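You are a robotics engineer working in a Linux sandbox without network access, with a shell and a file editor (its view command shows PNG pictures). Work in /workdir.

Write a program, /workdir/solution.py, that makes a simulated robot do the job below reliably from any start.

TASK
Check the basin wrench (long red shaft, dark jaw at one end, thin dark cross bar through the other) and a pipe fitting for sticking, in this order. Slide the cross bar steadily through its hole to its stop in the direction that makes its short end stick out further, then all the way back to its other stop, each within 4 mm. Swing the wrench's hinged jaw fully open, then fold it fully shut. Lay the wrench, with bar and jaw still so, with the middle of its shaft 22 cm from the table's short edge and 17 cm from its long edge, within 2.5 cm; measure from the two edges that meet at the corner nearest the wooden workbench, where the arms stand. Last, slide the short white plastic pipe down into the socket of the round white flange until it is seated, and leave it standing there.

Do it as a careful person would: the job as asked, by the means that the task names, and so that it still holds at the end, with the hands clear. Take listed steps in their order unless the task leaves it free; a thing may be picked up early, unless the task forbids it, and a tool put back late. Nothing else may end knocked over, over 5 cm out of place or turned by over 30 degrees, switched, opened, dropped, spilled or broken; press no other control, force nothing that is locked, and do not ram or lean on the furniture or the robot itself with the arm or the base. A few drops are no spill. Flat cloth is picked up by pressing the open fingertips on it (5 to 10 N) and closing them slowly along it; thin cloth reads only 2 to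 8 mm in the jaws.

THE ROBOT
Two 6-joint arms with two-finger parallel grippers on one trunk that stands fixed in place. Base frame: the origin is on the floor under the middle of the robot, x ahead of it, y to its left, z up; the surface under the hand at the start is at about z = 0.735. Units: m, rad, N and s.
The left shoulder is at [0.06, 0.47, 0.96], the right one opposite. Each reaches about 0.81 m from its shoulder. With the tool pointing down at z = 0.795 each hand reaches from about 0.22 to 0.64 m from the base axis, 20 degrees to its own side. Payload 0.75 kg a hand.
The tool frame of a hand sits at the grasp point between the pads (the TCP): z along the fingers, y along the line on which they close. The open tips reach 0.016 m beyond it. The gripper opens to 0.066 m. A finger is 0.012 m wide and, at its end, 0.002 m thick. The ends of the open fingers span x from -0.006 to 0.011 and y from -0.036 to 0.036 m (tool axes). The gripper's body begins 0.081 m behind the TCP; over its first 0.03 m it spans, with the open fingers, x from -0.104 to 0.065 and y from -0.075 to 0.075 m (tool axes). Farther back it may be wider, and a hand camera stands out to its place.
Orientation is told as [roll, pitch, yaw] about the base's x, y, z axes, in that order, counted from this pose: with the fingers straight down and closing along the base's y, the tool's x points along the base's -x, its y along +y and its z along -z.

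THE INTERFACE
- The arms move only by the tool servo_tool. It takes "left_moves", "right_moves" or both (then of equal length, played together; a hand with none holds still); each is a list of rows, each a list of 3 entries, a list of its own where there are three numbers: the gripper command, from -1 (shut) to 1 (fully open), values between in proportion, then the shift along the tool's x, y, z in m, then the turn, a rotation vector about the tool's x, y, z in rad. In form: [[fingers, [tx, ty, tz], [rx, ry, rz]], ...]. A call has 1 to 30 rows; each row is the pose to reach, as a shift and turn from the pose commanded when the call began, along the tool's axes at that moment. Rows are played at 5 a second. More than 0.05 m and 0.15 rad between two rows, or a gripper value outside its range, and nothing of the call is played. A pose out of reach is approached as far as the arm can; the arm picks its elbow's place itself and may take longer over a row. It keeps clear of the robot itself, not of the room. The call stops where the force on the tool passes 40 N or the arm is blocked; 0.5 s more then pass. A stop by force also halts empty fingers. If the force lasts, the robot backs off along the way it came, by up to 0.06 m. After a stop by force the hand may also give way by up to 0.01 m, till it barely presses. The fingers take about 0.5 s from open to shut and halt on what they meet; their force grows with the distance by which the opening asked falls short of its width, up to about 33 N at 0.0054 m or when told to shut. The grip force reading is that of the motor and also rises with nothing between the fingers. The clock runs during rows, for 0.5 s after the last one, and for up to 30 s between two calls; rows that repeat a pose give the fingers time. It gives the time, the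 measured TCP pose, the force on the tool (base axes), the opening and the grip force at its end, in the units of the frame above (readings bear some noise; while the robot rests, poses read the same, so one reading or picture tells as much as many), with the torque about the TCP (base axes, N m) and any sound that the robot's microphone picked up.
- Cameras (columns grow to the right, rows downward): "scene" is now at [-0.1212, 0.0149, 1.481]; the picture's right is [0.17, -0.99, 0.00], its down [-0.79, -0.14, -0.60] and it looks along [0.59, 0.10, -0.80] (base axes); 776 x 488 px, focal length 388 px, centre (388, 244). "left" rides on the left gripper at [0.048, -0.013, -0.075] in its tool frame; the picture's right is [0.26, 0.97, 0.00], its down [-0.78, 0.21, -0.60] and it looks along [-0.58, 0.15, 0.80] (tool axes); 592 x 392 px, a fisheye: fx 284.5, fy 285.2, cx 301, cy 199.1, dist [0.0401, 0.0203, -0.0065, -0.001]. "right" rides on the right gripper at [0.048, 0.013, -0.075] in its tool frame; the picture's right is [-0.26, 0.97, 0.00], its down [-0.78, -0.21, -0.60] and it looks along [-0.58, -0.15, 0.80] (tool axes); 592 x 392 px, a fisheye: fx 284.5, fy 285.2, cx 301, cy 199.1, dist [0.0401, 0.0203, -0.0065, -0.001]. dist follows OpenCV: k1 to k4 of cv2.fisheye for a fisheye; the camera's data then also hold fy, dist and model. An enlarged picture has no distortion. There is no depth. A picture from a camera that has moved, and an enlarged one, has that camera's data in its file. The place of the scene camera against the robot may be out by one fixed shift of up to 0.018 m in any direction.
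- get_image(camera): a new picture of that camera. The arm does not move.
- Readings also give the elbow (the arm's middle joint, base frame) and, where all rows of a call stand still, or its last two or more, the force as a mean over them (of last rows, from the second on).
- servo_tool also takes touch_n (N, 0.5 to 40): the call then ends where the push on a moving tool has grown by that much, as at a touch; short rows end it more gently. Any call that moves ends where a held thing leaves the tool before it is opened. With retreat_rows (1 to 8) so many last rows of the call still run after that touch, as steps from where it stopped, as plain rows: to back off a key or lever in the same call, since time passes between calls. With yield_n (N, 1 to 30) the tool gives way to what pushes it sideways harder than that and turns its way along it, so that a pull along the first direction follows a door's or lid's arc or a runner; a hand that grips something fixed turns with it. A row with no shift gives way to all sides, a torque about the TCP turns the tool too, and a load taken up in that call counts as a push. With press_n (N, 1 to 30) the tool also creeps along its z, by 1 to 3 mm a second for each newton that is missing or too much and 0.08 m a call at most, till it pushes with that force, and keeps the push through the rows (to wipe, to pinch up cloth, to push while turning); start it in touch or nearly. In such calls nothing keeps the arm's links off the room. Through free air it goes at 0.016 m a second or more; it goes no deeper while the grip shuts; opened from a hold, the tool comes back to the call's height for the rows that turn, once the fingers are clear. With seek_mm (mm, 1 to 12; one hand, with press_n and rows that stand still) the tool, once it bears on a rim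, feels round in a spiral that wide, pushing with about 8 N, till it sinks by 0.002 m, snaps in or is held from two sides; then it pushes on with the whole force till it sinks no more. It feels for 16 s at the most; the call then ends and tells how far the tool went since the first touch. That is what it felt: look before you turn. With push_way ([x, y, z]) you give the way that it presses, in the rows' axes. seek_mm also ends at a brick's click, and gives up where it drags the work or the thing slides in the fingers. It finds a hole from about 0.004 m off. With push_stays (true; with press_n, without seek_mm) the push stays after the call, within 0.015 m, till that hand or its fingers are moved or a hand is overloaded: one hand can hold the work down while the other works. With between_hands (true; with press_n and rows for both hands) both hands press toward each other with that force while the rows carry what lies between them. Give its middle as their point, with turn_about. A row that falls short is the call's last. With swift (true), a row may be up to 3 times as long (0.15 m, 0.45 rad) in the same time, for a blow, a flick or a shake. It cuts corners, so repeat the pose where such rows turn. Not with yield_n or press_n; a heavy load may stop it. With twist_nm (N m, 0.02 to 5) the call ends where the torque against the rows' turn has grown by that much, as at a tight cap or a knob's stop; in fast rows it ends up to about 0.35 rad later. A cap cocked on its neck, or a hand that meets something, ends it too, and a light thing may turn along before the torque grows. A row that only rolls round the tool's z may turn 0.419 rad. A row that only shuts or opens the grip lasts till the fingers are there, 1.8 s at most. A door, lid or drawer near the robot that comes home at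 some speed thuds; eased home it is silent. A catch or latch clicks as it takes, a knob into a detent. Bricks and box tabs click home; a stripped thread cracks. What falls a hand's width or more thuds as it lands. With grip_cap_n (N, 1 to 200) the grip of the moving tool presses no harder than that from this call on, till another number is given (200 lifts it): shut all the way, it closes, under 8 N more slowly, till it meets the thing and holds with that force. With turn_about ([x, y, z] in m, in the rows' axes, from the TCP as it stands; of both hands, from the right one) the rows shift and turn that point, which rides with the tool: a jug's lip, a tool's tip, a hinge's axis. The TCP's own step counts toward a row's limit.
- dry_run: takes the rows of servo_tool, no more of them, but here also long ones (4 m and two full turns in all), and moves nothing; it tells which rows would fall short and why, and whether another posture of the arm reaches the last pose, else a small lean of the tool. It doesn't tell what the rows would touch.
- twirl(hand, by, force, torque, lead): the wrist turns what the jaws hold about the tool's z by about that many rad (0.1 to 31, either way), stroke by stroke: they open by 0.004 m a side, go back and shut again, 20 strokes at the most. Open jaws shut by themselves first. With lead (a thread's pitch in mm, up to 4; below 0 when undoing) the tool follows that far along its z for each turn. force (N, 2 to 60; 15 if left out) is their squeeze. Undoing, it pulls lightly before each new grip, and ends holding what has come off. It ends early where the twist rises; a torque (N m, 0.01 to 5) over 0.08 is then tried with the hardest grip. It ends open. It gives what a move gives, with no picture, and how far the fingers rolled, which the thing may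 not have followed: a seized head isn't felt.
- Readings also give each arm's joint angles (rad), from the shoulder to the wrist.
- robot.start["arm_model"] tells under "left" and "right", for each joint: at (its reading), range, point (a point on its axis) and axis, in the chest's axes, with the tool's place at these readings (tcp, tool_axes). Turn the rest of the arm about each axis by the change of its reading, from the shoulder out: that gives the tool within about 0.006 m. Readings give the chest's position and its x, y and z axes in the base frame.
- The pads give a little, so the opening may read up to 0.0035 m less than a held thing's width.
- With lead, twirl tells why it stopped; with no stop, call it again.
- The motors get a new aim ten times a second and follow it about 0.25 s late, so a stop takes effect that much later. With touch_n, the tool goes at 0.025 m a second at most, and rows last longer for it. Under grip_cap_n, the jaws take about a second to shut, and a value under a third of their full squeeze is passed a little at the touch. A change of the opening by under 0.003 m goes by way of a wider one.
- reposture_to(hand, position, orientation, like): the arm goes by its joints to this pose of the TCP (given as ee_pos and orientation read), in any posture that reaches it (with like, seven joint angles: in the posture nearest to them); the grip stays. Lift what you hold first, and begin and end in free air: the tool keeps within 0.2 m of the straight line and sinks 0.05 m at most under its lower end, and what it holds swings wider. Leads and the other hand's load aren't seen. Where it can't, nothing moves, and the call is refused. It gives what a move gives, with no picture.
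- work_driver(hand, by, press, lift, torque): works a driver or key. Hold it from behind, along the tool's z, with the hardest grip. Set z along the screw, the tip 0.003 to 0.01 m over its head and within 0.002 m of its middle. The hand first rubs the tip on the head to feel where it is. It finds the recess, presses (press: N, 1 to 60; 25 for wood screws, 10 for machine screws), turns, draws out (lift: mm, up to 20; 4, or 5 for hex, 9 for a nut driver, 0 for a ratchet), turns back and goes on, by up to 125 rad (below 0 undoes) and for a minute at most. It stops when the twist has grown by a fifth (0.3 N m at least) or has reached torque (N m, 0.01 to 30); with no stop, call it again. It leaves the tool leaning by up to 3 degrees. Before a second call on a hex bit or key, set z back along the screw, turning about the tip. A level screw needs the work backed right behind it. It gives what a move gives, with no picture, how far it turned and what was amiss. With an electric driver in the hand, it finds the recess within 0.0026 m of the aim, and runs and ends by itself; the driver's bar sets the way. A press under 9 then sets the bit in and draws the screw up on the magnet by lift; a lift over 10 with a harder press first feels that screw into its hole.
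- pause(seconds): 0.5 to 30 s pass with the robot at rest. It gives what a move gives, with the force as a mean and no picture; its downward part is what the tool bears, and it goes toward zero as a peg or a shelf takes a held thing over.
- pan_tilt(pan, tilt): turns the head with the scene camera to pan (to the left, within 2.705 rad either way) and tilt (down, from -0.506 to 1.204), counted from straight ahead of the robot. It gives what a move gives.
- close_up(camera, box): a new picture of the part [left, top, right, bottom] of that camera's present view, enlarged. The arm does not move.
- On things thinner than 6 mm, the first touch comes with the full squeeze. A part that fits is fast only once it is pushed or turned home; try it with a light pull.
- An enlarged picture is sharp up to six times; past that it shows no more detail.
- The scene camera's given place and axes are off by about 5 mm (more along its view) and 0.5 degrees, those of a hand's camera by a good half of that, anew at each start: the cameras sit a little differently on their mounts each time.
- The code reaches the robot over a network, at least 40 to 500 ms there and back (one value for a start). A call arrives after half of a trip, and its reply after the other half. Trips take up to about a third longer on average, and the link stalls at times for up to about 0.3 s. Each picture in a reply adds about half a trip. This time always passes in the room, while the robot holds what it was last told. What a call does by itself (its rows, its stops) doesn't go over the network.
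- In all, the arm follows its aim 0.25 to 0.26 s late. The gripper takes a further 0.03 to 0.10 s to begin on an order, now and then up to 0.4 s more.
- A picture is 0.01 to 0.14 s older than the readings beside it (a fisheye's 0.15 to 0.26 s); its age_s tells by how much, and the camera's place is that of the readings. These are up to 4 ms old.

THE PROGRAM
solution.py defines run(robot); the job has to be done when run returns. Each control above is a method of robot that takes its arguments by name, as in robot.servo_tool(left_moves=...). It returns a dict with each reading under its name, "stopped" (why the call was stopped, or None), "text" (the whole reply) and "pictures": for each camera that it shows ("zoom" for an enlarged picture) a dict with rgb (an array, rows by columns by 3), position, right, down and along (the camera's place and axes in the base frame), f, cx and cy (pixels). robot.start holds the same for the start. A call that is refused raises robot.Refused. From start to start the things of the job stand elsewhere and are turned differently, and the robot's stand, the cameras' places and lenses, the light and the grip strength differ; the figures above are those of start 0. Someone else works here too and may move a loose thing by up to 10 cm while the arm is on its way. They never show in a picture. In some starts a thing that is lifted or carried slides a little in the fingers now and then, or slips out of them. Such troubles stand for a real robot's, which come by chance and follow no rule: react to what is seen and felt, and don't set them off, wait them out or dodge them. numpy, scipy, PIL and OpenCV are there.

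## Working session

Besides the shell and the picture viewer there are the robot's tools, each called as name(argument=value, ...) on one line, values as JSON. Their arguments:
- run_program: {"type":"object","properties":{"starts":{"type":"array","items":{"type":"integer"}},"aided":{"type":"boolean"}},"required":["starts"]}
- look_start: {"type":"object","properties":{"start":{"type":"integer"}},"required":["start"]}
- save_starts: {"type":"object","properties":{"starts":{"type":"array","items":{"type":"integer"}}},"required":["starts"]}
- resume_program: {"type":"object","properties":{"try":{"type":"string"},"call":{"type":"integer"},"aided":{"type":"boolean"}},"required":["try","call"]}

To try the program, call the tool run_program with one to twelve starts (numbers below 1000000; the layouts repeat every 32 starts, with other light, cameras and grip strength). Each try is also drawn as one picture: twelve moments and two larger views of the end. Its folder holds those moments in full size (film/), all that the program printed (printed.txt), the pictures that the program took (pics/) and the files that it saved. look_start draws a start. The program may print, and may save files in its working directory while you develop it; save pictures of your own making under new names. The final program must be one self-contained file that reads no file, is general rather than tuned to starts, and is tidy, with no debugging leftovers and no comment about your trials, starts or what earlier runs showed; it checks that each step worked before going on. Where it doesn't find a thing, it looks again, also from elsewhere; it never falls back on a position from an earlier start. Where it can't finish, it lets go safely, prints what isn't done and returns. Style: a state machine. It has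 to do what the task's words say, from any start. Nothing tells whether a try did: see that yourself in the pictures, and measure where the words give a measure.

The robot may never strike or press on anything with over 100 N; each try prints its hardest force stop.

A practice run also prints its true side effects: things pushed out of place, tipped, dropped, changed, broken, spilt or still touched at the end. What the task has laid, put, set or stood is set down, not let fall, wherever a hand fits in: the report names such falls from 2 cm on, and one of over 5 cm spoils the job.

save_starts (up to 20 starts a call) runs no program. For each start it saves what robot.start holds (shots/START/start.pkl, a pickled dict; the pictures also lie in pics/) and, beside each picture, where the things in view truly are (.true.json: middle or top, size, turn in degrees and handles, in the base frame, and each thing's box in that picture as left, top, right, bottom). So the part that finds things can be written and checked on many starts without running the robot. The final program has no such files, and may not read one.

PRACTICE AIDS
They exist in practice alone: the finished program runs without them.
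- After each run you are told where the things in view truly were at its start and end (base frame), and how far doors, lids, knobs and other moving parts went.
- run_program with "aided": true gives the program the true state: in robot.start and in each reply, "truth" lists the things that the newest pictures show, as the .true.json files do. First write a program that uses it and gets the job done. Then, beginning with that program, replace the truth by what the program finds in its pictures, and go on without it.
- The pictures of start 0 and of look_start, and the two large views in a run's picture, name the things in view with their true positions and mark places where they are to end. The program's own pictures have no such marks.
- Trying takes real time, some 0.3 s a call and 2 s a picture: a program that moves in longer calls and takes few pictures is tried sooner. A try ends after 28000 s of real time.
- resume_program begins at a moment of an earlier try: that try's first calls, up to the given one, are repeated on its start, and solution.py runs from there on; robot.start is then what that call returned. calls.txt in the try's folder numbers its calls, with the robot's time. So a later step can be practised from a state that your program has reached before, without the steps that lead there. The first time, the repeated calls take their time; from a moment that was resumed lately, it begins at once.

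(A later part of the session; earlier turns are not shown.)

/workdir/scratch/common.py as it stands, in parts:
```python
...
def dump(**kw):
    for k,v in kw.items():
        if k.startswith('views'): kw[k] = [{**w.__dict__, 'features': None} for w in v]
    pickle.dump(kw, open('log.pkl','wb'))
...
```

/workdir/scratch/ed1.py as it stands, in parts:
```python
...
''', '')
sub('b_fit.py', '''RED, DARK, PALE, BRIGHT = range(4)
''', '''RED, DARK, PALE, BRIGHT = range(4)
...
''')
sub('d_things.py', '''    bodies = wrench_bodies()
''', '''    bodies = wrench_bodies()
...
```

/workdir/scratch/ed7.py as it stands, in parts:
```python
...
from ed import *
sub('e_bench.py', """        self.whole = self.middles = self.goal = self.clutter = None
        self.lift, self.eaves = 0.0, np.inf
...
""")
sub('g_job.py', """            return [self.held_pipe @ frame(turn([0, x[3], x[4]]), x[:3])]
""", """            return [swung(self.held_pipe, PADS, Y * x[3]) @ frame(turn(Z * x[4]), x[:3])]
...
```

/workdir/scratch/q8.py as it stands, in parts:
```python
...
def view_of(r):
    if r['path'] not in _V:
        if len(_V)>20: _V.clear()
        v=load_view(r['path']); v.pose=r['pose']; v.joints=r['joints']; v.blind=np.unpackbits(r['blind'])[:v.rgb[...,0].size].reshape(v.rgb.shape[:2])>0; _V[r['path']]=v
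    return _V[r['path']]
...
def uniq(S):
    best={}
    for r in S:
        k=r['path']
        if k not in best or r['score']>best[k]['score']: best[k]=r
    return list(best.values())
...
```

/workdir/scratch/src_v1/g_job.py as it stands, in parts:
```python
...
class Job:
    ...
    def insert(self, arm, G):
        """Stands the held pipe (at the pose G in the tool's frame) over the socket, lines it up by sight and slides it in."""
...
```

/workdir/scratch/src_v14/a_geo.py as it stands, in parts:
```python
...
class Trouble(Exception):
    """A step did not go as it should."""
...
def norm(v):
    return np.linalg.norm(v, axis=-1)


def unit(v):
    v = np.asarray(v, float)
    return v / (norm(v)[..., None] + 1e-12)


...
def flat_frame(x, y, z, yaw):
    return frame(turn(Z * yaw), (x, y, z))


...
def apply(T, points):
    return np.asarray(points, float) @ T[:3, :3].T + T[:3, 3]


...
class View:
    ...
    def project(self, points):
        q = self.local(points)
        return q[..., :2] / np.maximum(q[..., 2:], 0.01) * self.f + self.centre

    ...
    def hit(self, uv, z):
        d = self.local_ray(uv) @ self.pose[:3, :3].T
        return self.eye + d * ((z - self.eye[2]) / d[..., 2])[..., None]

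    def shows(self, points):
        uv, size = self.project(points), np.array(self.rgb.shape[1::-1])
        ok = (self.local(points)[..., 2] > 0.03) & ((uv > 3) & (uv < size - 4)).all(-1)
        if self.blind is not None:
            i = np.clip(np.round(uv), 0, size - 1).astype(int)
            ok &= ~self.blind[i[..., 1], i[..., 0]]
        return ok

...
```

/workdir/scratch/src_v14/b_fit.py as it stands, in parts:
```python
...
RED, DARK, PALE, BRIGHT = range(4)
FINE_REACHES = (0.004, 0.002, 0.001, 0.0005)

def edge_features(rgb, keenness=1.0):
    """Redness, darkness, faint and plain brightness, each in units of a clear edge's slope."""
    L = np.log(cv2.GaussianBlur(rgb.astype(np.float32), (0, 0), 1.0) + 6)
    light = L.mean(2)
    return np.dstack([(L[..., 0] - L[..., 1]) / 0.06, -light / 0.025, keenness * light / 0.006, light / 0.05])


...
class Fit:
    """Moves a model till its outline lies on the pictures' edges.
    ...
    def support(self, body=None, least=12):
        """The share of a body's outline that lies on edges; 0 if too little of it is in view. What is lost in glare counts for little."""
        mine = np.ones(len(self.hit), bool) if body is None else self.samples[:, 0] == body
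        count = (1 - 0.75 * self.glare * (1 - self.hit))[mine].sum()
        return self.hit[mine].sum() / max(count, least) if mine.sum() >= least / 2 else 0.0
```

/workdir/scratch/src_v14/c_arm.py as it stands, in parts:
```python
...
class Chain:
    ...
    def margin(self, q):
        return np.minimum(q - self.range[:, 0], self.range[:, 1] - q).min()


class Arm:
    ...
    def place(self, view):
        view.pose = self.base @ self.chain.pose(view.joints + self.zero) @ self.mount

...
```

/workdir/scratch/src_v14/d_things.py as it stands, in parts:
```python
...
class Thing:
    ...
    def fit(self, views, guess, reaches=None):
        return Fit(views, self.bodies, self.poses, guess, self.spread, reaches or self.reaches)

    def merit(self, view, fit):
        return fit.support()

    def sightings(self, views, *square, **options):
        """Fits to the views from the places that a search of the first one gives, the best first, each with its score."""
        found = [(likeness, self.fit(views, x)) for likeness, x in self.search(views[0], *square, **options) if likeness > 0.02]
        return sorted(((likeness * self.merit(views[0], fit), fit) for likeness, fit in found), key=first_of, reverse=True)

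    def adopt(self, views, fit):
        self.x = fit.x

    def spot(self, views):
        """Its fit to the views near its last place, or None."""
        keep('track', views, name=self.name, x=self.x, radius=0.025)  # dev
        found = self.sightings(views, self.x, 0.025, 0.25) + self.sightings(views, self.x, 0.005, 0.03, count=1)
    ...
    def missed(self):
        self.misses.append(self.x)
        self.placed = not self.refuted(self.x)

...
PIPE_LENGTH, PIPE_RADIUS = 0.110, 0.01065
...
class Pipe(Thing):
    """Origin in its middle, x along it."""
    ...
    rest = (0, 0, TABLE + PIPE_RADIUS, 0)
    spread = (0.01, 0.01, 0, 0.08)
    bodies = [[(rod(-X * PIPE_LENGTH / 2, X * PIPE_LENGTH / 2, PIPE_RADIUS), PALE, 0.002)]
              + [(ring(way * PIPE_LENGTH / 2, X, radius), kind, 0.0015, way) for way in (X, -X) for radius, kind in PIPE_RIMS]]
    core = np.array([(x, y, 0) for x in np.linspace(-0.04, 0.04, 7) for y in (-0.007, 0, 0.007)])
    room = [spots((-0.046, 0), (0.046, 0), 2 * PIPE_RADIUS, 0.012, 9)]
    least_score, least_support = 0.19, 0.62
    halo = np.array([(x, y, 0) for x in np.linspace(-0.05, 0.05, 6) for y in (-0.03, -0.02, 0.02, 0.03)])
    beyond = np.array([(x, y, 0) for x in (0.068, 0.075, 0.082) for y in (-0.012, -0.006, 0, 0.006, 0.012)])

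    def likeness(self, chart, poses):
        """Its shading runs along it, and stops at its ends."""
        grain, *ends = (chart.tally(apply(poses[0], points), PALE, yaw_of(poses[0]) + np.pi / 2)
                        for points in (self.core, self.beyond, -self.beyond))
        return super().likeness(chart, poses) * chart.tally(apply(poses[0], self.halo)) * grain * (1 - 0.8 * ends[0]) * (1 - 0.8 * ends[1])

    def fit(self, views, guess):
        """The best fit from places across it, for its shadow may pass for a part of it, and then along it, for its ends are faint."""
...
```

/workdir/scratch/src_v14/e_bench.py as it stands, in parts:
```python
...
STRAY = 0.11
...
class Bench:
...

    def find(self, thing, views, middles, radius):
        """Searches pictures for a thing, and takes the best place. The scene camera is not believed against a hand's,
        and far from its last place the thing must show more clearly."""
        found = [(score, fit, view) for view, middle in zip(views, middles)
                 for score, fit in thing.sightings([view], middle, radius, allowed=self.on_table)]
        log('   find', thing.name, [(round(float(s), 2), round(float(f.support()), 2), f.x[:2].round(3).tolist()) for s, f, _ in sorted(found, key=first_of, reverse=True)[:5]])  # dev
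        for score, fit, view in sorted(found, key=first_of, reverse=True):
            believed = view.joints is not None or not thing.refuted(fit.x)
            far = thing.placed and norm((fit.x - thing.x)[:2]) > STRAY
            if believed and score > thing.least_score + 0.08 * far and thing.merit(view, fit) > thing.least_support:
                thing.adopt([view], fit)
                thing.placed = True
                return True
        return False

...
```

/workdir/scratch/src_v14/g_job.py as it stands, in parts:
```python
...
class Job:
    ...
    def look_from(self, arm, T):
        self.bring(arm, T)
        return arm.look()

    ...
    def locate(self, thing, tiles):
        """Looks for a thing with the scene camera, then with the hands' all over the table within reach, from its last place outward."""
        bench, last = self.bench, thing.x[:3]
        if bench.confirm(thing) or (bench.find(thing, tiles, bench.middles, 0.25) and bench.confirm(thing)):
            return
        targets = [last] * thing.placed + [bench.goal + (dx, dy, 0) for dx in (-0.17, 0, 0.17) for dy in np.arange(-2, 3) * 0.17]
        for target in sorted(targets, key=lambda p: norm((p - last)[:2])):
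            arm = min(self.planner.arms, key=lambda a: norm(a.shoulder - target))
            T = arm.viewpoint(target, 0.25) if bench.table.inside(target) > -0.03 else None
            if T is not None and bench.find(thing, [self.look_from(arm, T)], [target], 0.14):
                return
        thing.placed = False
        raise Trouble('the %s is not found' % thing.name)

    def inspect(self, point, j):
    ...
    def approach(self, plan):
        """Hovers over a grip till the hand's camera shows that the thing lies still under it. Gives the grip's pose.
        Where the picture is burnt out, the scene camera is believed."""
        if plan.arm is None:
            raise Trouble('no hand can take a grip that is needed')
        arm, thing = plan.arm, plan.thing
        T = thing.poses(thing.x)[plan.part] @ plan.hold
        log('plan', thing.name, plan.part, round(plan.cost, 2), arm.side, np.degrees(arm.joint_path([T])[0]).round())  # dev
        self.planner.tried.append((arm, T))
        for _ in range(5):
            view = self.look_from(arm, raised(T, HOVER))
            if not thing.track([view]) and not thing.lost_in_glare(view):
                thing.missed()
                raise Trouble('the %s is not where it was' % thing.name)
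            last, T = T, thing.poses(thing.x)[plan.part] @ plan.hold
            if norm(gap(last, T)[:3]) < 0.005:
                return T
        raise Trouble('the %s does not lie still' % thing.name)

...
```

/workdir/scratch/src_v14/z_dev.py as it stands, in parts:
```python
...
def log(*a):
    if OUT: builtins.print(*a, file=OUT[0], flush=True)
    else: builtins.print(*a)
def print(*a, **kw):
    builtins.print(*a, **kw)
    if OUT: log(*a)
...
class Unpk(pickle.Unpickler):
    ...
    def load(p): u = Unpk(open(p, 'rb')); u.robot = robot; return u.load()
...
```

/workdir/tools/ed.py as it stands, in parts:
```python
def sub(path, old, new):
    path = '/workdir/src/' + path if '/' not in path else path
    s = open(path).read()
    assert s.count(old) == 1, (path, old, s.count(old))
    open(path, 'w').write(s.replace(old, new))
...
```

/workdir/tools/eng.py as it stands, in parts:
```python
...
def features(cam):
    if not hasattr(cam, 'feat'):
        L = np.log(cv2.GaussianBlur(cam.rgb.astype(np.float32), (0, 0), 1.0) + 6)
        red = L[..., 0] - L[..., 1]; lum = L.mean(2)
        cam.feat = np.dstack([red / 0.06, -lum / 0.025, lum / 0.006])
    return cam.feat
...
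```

View /workdir/scratch/q8.png

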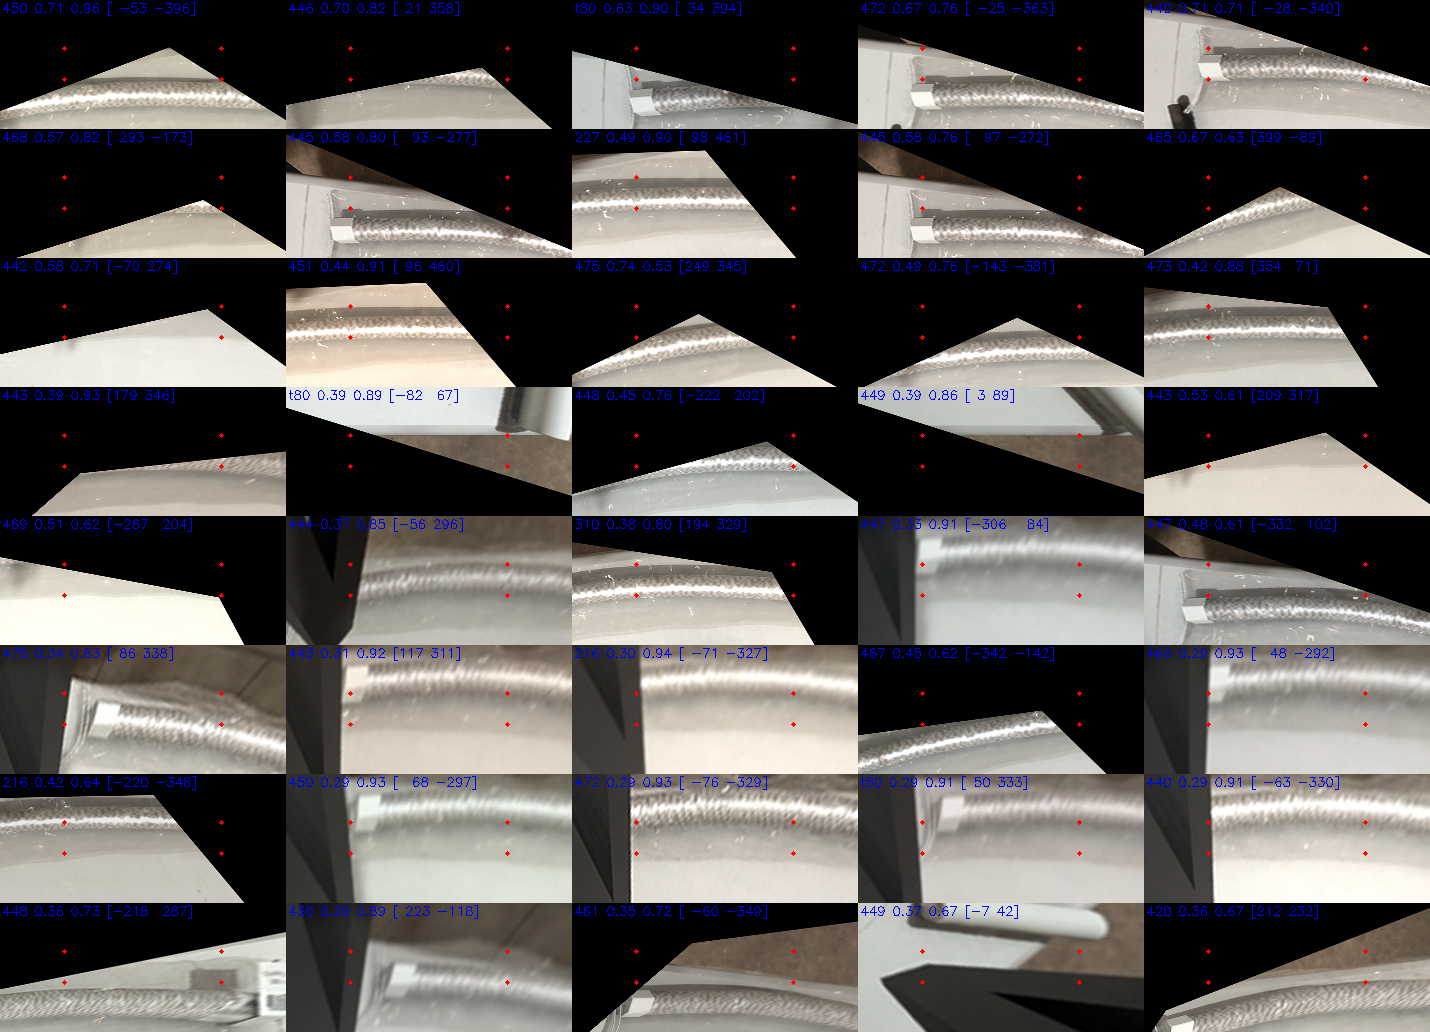

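```bash
cd /workdir && cat > scratch/q9.py <<'E'
import sys; sys.path.insert(0,'scratch')
from q8 import *
from multiprocessing import Pool
def feats(r):
    v=view_of(r); th=Pipe(); fit=Fit([v],th.bodies,th.poses,r['x'],np.array([1e-5,1e-5,0,1e-5]),(0.001,))
    s=fit.samples; T=flat_frame(*r['x'])
    out={}
    out['vis']=v.shows(apply(T,np.linspace(-X*0.055,X*0.055,23))).mean()
    side=np.abs(s[:,4])>0.95
    m=lambda k: fit.hit[k].mean() if k.sum()>3 else np.nan
    e=[m(~side&(s[:,1]*w>0)) for w in (1,-1)]
    out['ends']=e
    out['sides']=[m(side&(s[:,4]*w>0)) for w in (1,-1)]
    ss=np.linspace(-0.8,0.8,17); across=unit(np.cross(T[:3,0],v.eye-T[:3,3]))*PIPE_RADIUS
    pts=apply(T,np.outer(np.linspace(-0.045,0.045,61),X))[:,None]+np.outer(ss,across)
    uv=v.project(pts).astype(np.float32); whole=v.shows(pts).all(1)
    if whole.sum()<5: out.update(rough=np.nan,speck=np.nan,bright=np.nan); return out
    light=cv2.remap(v.features[...,BRIGHT],uv[...,0],uv[...,1],cv2.INTER_LINEAR)[whole]
    out['rough']=np.median(np.polyfit(ss,light.T,3,full=True)[1])/len(ss)
    out['speck']=np.median(np.sqrt((np.diff(light,2,0)**2).mean(1)))
    out['bright']=np.median(light.max(1))*0.05-np.log(v.white+6).mean()
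    out['dist']=norm(v.eye-T[:3,3])
    return out
if __name__=='__main__':
    S=[r for r in rows if r['true'] or not r['near']]
    for r,f in zip(S,Pool(2).map(feats,S,50)): r.update(f)
    pickle.dump(S,open('scratch/q9.pkl','wb'))
E
time python3 scratch/q9.py; cat > scratch/q10.py <<'E'
import sys; sys.path.insert(0,'scratch')
from q8 import *
import warnings; warnings.simplefilter('ignore')
S=pickle.load(open('scratch/q9.pkl','rb'))
q=[0,2,5,10,25,50,75,90,95,100]
for kind in ('scene','hand'):
    T=uniq([r for r in S if r['kind']==kind and r['true'] and r['vis']>0.95]); F=[r for r in S if r['kind']==kind and not r['near'] and r['vis']>0.95 and r['score']>0.13]
    print(kind,len(T),len(F))
    for key,f in (('score',lambda r:r['score']),('merit',lambda r:r['merit']),('endmin',lambda r:np.nanmin(r['ends'])),('endmax',lambda r:np.nanmax(r['ends'])),('sidemin',lambda r:np.nanmin(r['sides'])),('rough',lambda r:r['rough']),('speck',lambda r:r['speck']),('bright',lambda r:r['bright'])):
        print('  %8s T'%key,np.nanpercentile([f(r) for r in T],q).round(2)); print('  %8s F'%'',np.nanpercentile([f(r) for r in F],q).round(2))
E
python3 scratch/q10.py
```

```text
scene 65 39
     score T [0.2  0.24 0.26 0.31 0.36 0.43 0.5  0.55 0.6  0.64]
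           F [0.13 0.13 0.13 0.13 0.14 0.14 0.15 0.17 0.18 0.2 ]
     merit T [0.52 0.55 0.56 0.67 0.77 0.81 0.87 0.93 0.94 0.95]
           F [0.49 0.49 0.52 0.53 0.55 0.59 0.66 0.74 0.77 0.78]
    endmin T [0.4  0.42 0.48 0.56 0.64 0.71 0.77 0.85 0.86 0.94]
           F [0.17 0.21 0.24 0.29 0.33 0.38 0.46 0.58 0.61 0.81]
    endmax T [0.61 0.62 0.69 0.71 0.78 0.88 0.93 0.97 0.99 1.  ]
           F [0.24 0.3  0.33 0.34 0.49 0.61 0.68 0.7  0.8  0.93]
   sidemin T [0.   0.02 0.12 0.46 0.67 0.78 0.92 0.96 0.96 0.97]
           F [0.05 0.13 0.33 0.37 0.4  0.54 0.78 0.89 0.92 0.98]
     rough T [0.03 0.04 0.06 0.08 0.11 0.15 0.2  0.36 0.6  0.97]
           F [0.   0.   0.   0.   0.03 0.25 0.38 0.45 0.53 0.67]
     speck T [0.02 0.02 0.03 0.03 0.05 0.06 0.07 0.09 0.09 0.19]
           F [0.03 0.03 0.03 0.03 0.18 0.47 0.59 0.67 0.72 0.95]
    bright T [-0.   -0.   -0.    0.    0.02  0.04  0.05  0.07  0.07  0.08]
           F [-0.75 -0.73 -0.64 -0.58 -0.25 -0.14 -0.11 -0.08 -0.05 -0.01]
hand 126 125
     score T [0.2  0.21 0.24 0.27 0.35 0.44 0.52 0.63 0.68 0.76]
           F [0.13 0.14 0.14 0.15 0.16 0.17 0.2  0.24 0.27 0.38]
     merit T [0.48 0.57 0.62 0.7  0.77 0.84 0.91 0.94 0.97 0.99]
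           F [0.44 0.47 0.49 0.52 0.56 0.64 0.72 0.77 0.87 0.93]
    endmin T [0.   0.02 0.06 0.12 0.44 0.65 0.76 0.82 0.86 1.  ]
           F [0.   0.07 0.21 0.25 0.37 0.47 0.54 0.63 0.68 0.92]
    endmax T [0.32 0.46 0.52 0.63 0.7  0.87 0.95 1.   1.   1.  ]
           F [0.17 0.2  0.34 0.39 0.53 0.62 0.73 0.8  0.87 1.  ]
   sidemin T [0.   0.02 0.15 0.54 0.75 0.9  0.96 0.99 1.   1.  ]
           F [0.   0.22 0.29 0.35 0.45 0.63 0.76 0.9  0.95 1.  ]
     rough T [ 0.    0.01  0.02  0.03  0.06  0.2   0.84  2.14  3.89 11.67]
           F [0.01 0.01 0.01 0.02 0.13 0.67 1.36 1.98 2.69 7.92]
     speck T [0.02 0.02 0.03 0.03 0.05 0.07 0.13 0.21 0.32 0.51]
           F [0.02 0.04 0.05 0.08 0.11 0.19 0.72 1.2  1.45 1.83]
    bright T [-0.72 -0.55 -0.33 -0.13 -0.01  0.02  0.05  0.06  0.07  0.08]
           F [-0.69 -0.35 -0.33 -0.3  -0.24 -0.2  -0.1  -0.02 -0.    0.06]
real	0m8.267s
user	0m14.344s
sys	0m0.908s
```

```bash
cd /workdir && cat > scratch/q9.py <<'E'
import sys; sys.path.insert(0,'scratch')
from q8 import *
from multiprocessing import Pool
def feats(r):
    v=view_of(r); T=flat_frame(*r['x'])
    if v.features is None: v.features=edge_features(v.rgb)
    out={}
    out['vis']=v.shows(apply(T,np.linspace(-X*0.055,X*0.055,23))).mean()
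    ss=np.linspace(-3.2,3.2,65); across=unit(np.cross(T[:3,0],v.eye-T[:3,3]))*PIPE_RADIUS
    pts=apply(T,np.outer(np.linspace(-0.045,0.045,46),X))[:,None]+np.outer(ss,across)
    uv=v.project(pts).astype(np.float32)
    out['shown']=v.shows(pts); out['light']=cv2.remap(v.features[...,BRIGHT],uv[...,0],uv[...,1],cv2.INTER_LINEAR); out['white']=np.log(v.white+6).mean()/0.05
    return out
if __name__=='__main__':
    S=[r for r in rows if r['true'] or not r['near']]
    for r,f in zip(S,Pool(2).map(feats,S,50)): r.update(f)
    pickle.dump(S,open('scratch/q9.pkl','wb'))
E
time python3 scratch/q9.py; cat > scratch/q10.py <<'E'
import sys; sys.path.insert(0,'scratch')
from q8 import *
import warnings; warnings.simplefilter('ignore')
S=pickle.load(open('scratch/q9.pkl','rb'))
q=[0,2,5,10,25,50,75,90,95,100]
for r in S:
    L=np.where(r['shown'],r['light'],np.nan); c=L[:,24:41]
    r['speck']=np.nanmedian(np.sqrt((np.diff(c,2,0)**2).mean(1)))
    r['speck1']=np.nanmedian(np.diff(c,1,0).std(1))
    r['bright']=np.nanmedian(c.max(1))-r['white']
    r['bright90']=np.nanpercentile(c.max(1),90)-r['white']
    r['local']=np.nanmedian(c.max(1)-np.nanmax(np.c_[L[:,:20],L[:,45:]],1))
    r['local2']=np.nanmax(np.nanmedian(c,0))-np.nanmax(np.nanmedian(np.c_[L[:,:20],L[:,45:]],0))
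if __name__=='__main__':
  for kind in ('scene','hand'):
    T=uniq([r for r in S if r['kind']==kind and r['true'] and r['vis']>0.95]); F=[r for r in S if r['kind']==kind and not r['near'] and r['vis']>0.95 and r['score']>0.1]
    print(kind,len(T),len(F))
    for key in ('speck','speck1','bright','bright90','local','local2'):
        print('  %8s T'%key,np.nanpercentile([r[key] for r in T],q).round(2)); print('  %8s F'%'',np.nanpercentile([r[key] for r in F],q).round(2))
    print(sorted([(round(r['speck1'],2),round(r['local2'],1),round(r['bright90'],1),round(r['score'],2)) for r in F if r['speck1']<0.3 and r['local2']>-2]))
E
python3 scratch/q10.py | sed 's/np.float[0-9]*//g'
```

```text
scene 65 87
     speck T [0.03 0.03 0.03 0.04 0.07 0.08 0.1  0.12 0.15 0.25]
           F [0.04 0.04 0.04 0.1  0.18 0.35 0.73 0.91 1.02 1.52]
    speck1 T [0.02 0.02 0.02 0.03 0.05 0.07 0.09 0.12 0.14 0.23]
           F [0.03 0.03 0.03 0.06 0.14 0.26 0.59 0.65 0.73 1.04]
    bright T [-0.02 -0.02 -0.02  0.04  0.37  0.73  1.05  1.34  1.43  1.64]
           F [-15.   -14.35 -12.41  -9.12  -3.27  -2.13  -0.67  -0.39  -0.15   0.04]
  bright90 T [-0.01 -0.01 -0.01  0.05  0.66  0.89  1.11  1.41  1.49  1.73]
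           F [-14.25 -13.89 -11.65  -7.17  -1.09  -0.42   0.22   0.91   1.13   1.27]
     local T [-0.02 -0.01 -0.    0.05  0.47  0.8   1.06  1.37  1.47  1.8 ]
           F [-14.02 -13.93 -11.78  -8.79  -2.16  -1.42  -0.5   -0.25  -0.05   0.33]
    local2 T [-0.01 -0.01 -0.    0.05  0.52  0.79  1.06  1.36  1.49  1.9 ]
           F [-13.26 -13.18 -12.37  -9.43  -3.46  -2.25  -0.46  -0.24  -0.09   1.25]
[((0.06), (0.1), (-0.4), (0.15)), ((0.07), (-0.3), (-0.0), (0.14)), ((0.08), (-1.4), (-0.4), (0.13)), ((0.08), (-1.3), (-0.5), (0.13)), ((0.09), (-0.9), (-0.3), (0.12)), ((0.09), (-0.2), (-1.1), (0.13)), ((0.1), (-0.6), (0.7), (0.12)), ((0.12), (-0.5), (-0.8), (0.12)), ((0.14), (-0.6), (-0.9), (0.12)), ((0.14), (-0.5), (-0.8), (0.11)), ((0.14), (-0.5), (-0.4), (0.11)), ((0.14), (-0.4), (-0.7), (0.12)), ((0.14), (-0.3), (-0.8), (0.12)), ((0.14), (-0.3), (-0.4), (0.13)), ((0.14), (-0.2), (-0.6), (0.12)), ((0.15), (-0.9), (-0.4), (0.13)), ((0.15), (-0.6), (-0.5), (0.12)), ((0.15), (-0.2), (-0.5), (0.13)), ((0.15), (-0.1), (-0.1), (0.11)), ((0.16), (-0.6), (-0.9), (0.12)), ((0.16), (-0.5), (-0.6), (0.12)), ((0.16), (-0.3), (-0.8), (0.11)), ((0.18), (-1.9), (-2.5), (0.16)), ((0.19), (-0.2), (0.2), (0.1)), ((0.2), (-0.4), (-0.1), (0.1)), ((0.22), (-0.8), (-0.0), (0.12)), ((0.24), (-1.0), (0.7), (0.12)), ((0.24), (-0.3), (-0.2), (0.1)), ((0.24), (-0.0), (-0.0), (0.11)), ((0.25), (0.4), (-0.0), (0.13)), ((0.29), (-0.4), (-0.3), (0.11))]
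hand 126 135
     speck T [0.02 0.03 0.04 0.05 0.06 0.09 0.17 0.31 0.39 0.66]
           F [0.04 0.07 0.08 0.11 0.16 0.35 1.14 1.62 2.02 2.57]
    speck1 T [0.03 0.03 0.03 0.04 0.05 0.08 0.14 0.24 0.28 0.48]
           F [0.05 0.07 0.09 0.11 0.14 0.37 0.98 1.19 1.38 1.66]
    bright T [-14.41 -11.04  -6.51  -2.55  -0.22   0.41   0.97   1.24   1.4    1.68]
           F [-13.68  -7.21  -6.61  -6.31  -4.98  -4.04  -2.12  -0.64  -0.09   1.18]
  bright90 T [-13.91 -10.49  -5.68  -2.4   -0.02   0.64   1.1    1.41   1.49   2.06]
           F [-13.21  -5.93  -5.27  -4.47  -3.83  -1.84  -0.     0.6    0.99   1.49]
     local T [-14.59 -11.1   -7.37  -2.4   -0.     0.49   0.99   1.27   1.41   1.74]
           F [-14.78  -7.22  -4.87  -4.11  -2.83  -1.6   -0.01   1.59   2.33   4.51]
    local2 T [-14.65 -10.87  -6.6   -2.38   0.01   0.5    0.98   1.34   1.49   1.81]
           F [-14.49  -6.04  -4.83  -4.22  -2.99  -2.29  -0.6    0.86   1.77   8.07]
[((0.05), (-2.0), (-4.4), (0.14)), ((0.05), (-1.7), (-3.9), (0.14)), ((0.06), (-0.2), (0.0), (0.14)), ((0.08), (-1.2), (-0.9), (0.16)), ((0.13), (-1.3), (-2.1), (0.17)), ((0.18), (-0.0), (-0.0), (0.27)), ((0.18), (1.1), (0.4), (0.17)), ((0.19), (-1.7), (-1.2), (0.19)), ((0.19), (-0.6), (-1.7), (0.16)), ((0.19), (-0.3), (-1.6), (0.17)), ((0.19), (0.8), (-1.4), (0.17)), ((0.2), (-1.4), (-1.6), (0.2)), ((0.21), (-0.1), (-0.3), (0.16)), ((0.22), (-1.6), (-2.1), (0.15)), ((0.23), (0.1), (0.1), (0.17)), ((0.24), (0.2), (-0.5), (0.19)), ((0.24), (1.3), (-0.3), (0.18)), ((0.25), (-1.8), (-1.6), (0.17)), ((0.26), (-0.1), (-0.2), (0.25)), ((0.26), (1.1), (-0.2), (0.17)), ((0.27), (-1.8), (-2.1), (0.17)), ((0.27), (-0.9), (-0.4), (0.19)), ((0.27), (-0.9), (-0.2), (0.16)), ((0.27), (0.0), (0.6), (0.18)), ((0.27), (0.8), (0.0), (0.15)), ((0.29), (-0.5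), (0.0), (0.16)), ((0.3), (-1.8), (-1.9), (0.18))]
real	0m5.951s
user	0m10.169s
sys	0m0.846s
```

```bash
cd /workdir && cat > scratch/q11.py <<'E'
import sys; sys.path.insert(0,'scratch')
from q10 import *
q=[0,2,5,10,25,50,75,90,95,99,100]
for nm,f in (('plain',lambda r:r['score']),
  ('a',lambda r:r['score']*r['vis']**2/(1+(r['speck1']/0.5)**2)*np.clip(1+0.2*r['local'],0.6,1)),
  ('b',lambda r:r['score']*r['vis']**2/(1+(r['speck1']/0.5)**2)*np.clip(1+0.2*r['bright'],0.6,1)),
  ('c',lambda r:r['score']*r['shown'].all(1).mean()/(1+(r['speck1']/0.5)**2)*np.clip(1+0.2*r['bright'],0.6,1)),
  ('d',lambda r:r['score']*r['shown'][:,24:41].all(1).mean()/(1+(r['speck1']/0.5)**2)*np.clip(1+0.2*r['bright'],0.6,1)),
  ('e',lambda r:r['score']*r['shown'][:,24:41].all(1).mean()/(1+(r['speck1']/0.5)**2)*np.clip(1+0.15*r['bright'],0.7,1)),
  ):
  for kind in ('scene','hand'):
    T=uniq([r for r in S if r['kind']==kind and r['true'] and (r['vis']>0.95 or kind=='scene')]); F=[r for r in S if r['kind']==kind and not r['near'] and r['merit']>0.5]
    print('  %8s %s T'%(nm,kind),np.nanpercentile(np.nan_to_num([f(r) for r in T]),q).round(2)); print('  %8s %s F'%('',kind),np.nanpercentile(np.nan_to_num([f(r) for r in F]),q).round(2))
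print([(r['run'],round(r['vis'],2),round(r['score'],2),round(f(r),2)) for r in uniq([r for r in S if r['kind']=='scene' and r['true']]) if not f(r)>0.25])
E
python3 scratch/q11.py | sed 's/np.float[0-9]*//g'
```

```text
     plain scene T [0.2  0.24 0.26 0.31 0.36 0.42 0.5  0.55 0.6  0.64 0.64]
           scene F [0.08 0.11 0.12 0.12 0.13 0.14 0.16 0.17 0.17 0.2  0.2 ]
     plain hand T [0.2  0.21 0.24 0.27 0.35 0.44 0.52 0.63 0.68 0.75 0.76]
           hand F [0.12 0.14 0.15 0.16 0.18 0.22 0.28 0.38 0.44 0.57 0.68]
         a scene T [0.2  0.21 0.24 0.27 0.34 0.42 0.49 0.53 0.58 0.61 0.62]
           scene F [0.01 0.02 0.02 0.03 0.03 0.05 0.07 0.09 0.1  0.13 0.13]
         a hand T [0.11 0.15 0.17 0.22 0.3  0.38 0.5  0.62 0.66 0.69 0.71]
           hand F [0.   0.   0.   0.   0.01 0.03 0.09 0.12 0.14 0.17 0.25]
         b scene T [0.15 0.2  0.22 0.27 0.34 0.42 0.49 0.53 0.58 0.61 0.62]
           scene F [0.01 0.01 0.02 0.03 0.03 0.04 0.07 0.08 0.09 0.1  0.11]
         b hand T [0.11 0.14 0.17 0.22 0.29 0.38 0.48 0.61 0.65 0.68 0.71]
           hand F [0.   0.   0.   0.   0.01 0.03 0.07 0.1  0.11 0.15 0.24]
         c scene T [0.18 0.2  0.23 0.27 0.34 0.42 0.49 0.53 0.58 0.6  0.62]
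           scene F [0.   0.   0.   0.   0.02 0.04 0.06 0.08 0.09 0.1  0.1 ]
         c hand T [0.   0.   0.11 0.16 0.24 0.35 0.46 0.6  0.65 0.72 0.74]
           hand F [0.   0.   0.   0.   0.   0.   0.08 0.11 0.13 0.15 0.24]
         d scene T [0.18 0.2  0.24 0.28 0.34 0.42 0.49 0.53 0.59 0.61 0.62]
           scene F [0.01 0.02 0.02 0.03 0.03 0.05 0.07 0.09 0.1  0.11 0.12]
         d hand T [0.11 0.14 0.17 0.22 0.29 0.38 0.48 0.61 0.65 0.73 0.74]
           hand F [0.   0.   0.   0.   0.01 0.03 0.09 0.11 0.14 0.17 0.24]
         e scene T [0.2  0.21 0.24 0.28 0.34 0.42 0.49 0.53 0.59 0.61 0.62]
           scene F [0.01 0.02 0.03 0.03 0.04 0.06 0.08 0.1  0.11 0.12 0.13]
         e hand T [0.13 0.16 0.19 0.23 0.3  0.38 0.49 0.61 0.65 0.73 0.75]
           hand F [0.   0.   0.   0.   0.01 0.03 0.1  0.13 0.16 0.19 0.24]
[('072_start451', (1.0), (0.23), (0.2)), ('076_start257', (1.0), (0.25), (0.23)), ('076_start357', (0.87), (0.37), (0.21)), ('084_start465', (1.0), (0.25), (0.24)), ('084_start465', (1.0), (0.2), (0.2))]
```

```bash
cd /workdir && cat > scratch/ed15.py <<'E'
import sys; sys.path.insert(0,'tools')
from ed import *
sub('d_things.py', '''    def sightings(self, views, *square, **options):''', '''    def clearness(self, view, fit):
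        """The weight of a sighting at a new place."""
        return float(self.merit(view, fit) > self.least_support)

    def sightings(self, views, *square, **options):''')
sub('d_things.py', '''    def merit(self, view, fit):
        """Its shading runs smoothly round it, unless a hand's shadow lies on it; another thing within the outline makes a step."""
        if view.joints is not None:
            return fit.support()
        T, s = flat_frame(*fit.x), np.linspace(-0.8, 0.8, 17)
        across = unit(np.cross(T[:3, 0], view.eye - T[:3, 3])) * PIPE_RADIUS
        points = apply(T, np.outer(np.linspace(-0.045, 0.045, 13), X))[:, None] + np.outer(s, across)
        uv, whole = view.project(points).astype(np.float32), view.shows(points).all(1)
        if whole.sum() < 3:
            return 0.0
        light = cv2.remap(view.features[..., BRIGHT], uv[..., 0], uv[..., 1], cv2.INTER_LINEAR)[whole]
        roughness = np.median(np.polyfit(s, light.T, 3, full=True)[1]) / len(s)
        return fit.support() / (1 + (roughness / 1.8) ** 2)
''', '''    def shading(self, view, fit):
        """The brightness across it, in rows along the part of it that is in view."""
        T = flat_frame(*fit.x)
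        across = unit(np.cross(T[:3, 0], view.eye - T[:3, 3])) * PIPE_RADIUS
        points = apply(T, np.outer(np.linspace(-0.045, 0.045, 46), X))[:, None] + np.outer(self.breadth, across)
        uv = view.project(points).astype(np.float32)
        return cv2.remap(view.features[..., BRIGHT], uv[..., 0], uv[..., 1], cv2.INTER_LINEAR)[view.shows(points).all(1)]

    def merit(self, view, fit):
        """Its shading runs smoothly round it, unless a hand's shadow lies on it; another thing within the outline makes a step."""
        if view.joints is not None or fit.support() == 0:
            return fit.support()
        light = self.shading(view, fit)
        if len(light) < 9:
            return 0.0
        roughness = np.median(np.polyfit(self.breadth, light.T, 3, full=True)[1]) / len(self.breadth)
        return fit.support() / (1 + (roughness / 1.8) ** 2)

    def clearness(self, view, fit):
        """One of its sides may be lost against the table. But it is plain, unlike a braided hose, and bright, unlike a clear bag."""
        light = self.shading(view, fit) if self.merit(view, fit) > 0.5 else []
        if len(light) < 9:
            return 0.0
        speckle = np.median(np.diff(light, axis=0).std(1))
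        dimness = np.log(view.white + 6).mean() / BRIGHT_SLOPE - np.median(light.max(1))
        return len(light) / 38 / (1 + (2 * speckle) ** 2) * np.clip(1 - 0.2 * dimness, 0.6, 1)
''')
sub('d_things.py', '''    beyond = np.array(''', '''    breadth = np.linspace(-0.8, 0.8, 17)
    beyond = np.array(''')
sub('b_fit.py', '''FINE_REACHES =''', '''BRIGHT_SLOPE = 0.05
FINE_REACHES =''')
sub('b_fit.py', '''light / 0.05])''', '''light / BRIGHT_SLOPE])''')
sub('e_bench.py', '''    def find(self, thing, views, middles, radius):
        """Searches pictures for a thing, and takes the best place. The scene camera is not believed against a hand's,
        and far from its last place the thing must show more clearly."""
        found = [(score, fit, view) for view, middle in zip(views, middles)''', '''    def find(self, thing, views, middles, radius, margin=0.0):
        """Searches pictures for a thing, and takes the best place. The scene camera is not believed against a hand's.
        Away from its last place, the thing must score more by the margin."""
        found = [(score * thing.clearness(view, fit), fit, view) for view, middle in zip(views, middles)''')
sub('e_bench.py', '''            far = thing.placed and norm((fit.x - thing.x)[:2]) > STRAY
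            if believed and score > thing.least_score + 0.08 * far and thing.merit(view, fit) > thing.least_support:''', '''            away = not thing.placed or norm((fit.x - thing.x)[:2]) > 0.02
            if believed and score > thing.least_score + margin * away:''')
sub('g_job.py', '''        """Looks for a thing with the scene camera, then with the hands' all over the table within reach, from its last place outward."""
        bench, last = self.bench, thing.x[:3]
''', '''        """Looks for a thing with the scene camera, then with the hands' all over the table within reach, from its last place outward.
        A faint sighting counts only where there is no clear one."""
        bench, views, middles = self.bench, [], []
''')
sub('g_job.py', '''        targets = [last] * thing.placed +''', '''        last = thing.x[:3]
        targets = [last] * thing.placed +''')
sub('g_job.py', '''            if T is not None and bench.find(thing, [self.look_from(arm, T)], [target], 0.14):
                return
        thing.placed = False
        raise Trouble('the %s is not found' % thing.name)
''', '''            if T is not None:
                views, middles = views + [self.look_from(arm, T)], middles + [target]
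                if bench.find(thing, views[-1:], [target], 0.14, 0.1):
                    return
        thing.placed = bench.find(thing, views, middles, 0.14)
        if not thing.placed:
            raise Trouble('the %s is not found' % thing.name)
''')
sub('g_job.py', '''        raise Trouble('the %s does not lie still' % thing.name)''', '''        thing.missed()
        raise Trouble('the %s does not lie still' % thing.name)''')
E
python3 scratch/ed15.py && tools/build.sh && cat tools/brief.sh && ls runs/076_start461/ck_* | tr '\n' ' '
```

```text
#!/bin/bash
for d in "$@"; do for r in /workdir/runs/$d*; do echo -n "$(basename $r): "; grep -E "^(==|Trouble|plan|room|berth|Not|The job|Traceback|.*Error)" $r/out.txt | awk '/^==/{sub("slide_bar_","",$2); printf "%s ",$2;next} /^plan/{for(i=2;i<=NF;i++) if($i=="left"||$i=="right"){printf "(%s %s%s) ",substr($2,1,1),$(i-1),substr($i,1,1)};next} /^(berth|room)/{printf "[%s %s] ",$1,$2;next} {printf "<%s> ",substr($0,1,110)}' | sed 's/set_up calibrate survey//'; echo; done; done
runs/076_start461/ck_050_survey.pkl runs/076_start461/ck_056_slide_bar_out.pkl runs/076_start461/ck_071_survey.pkl runs/076_start461/ck_079_slide_bar_out.pkl runs/076_start461/ck_097_slide_bar_back.pkl runs/076_start461/ck_115_swing_jaw.pkl runs/076_start461/ck_135_lay_wrench.pkl runs/076_start461/ck_159_check_wrench.pkl runs/076_start461/ck_161_survey.pkl runs/076_start461/ck_167_seat_pipe.pkl runs/076_start461/ck_169_survey.pkl runs/076_start461/ck_179_seat_pipe.pkl runs/076_start461/ck_181_survey.pkl runs/076_start461/ck_190_seat_pipe.pkl runs/076_start461/ck_215_seat_pipe.pkl runs/076_start461/ck_229_find_socket.pkl runs/076_start461/ck_231_enter_socket.pkl runs/076_start461/ck_236_push_home.pkl runs/076_start461/ck_245_check_all.pkl 
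```

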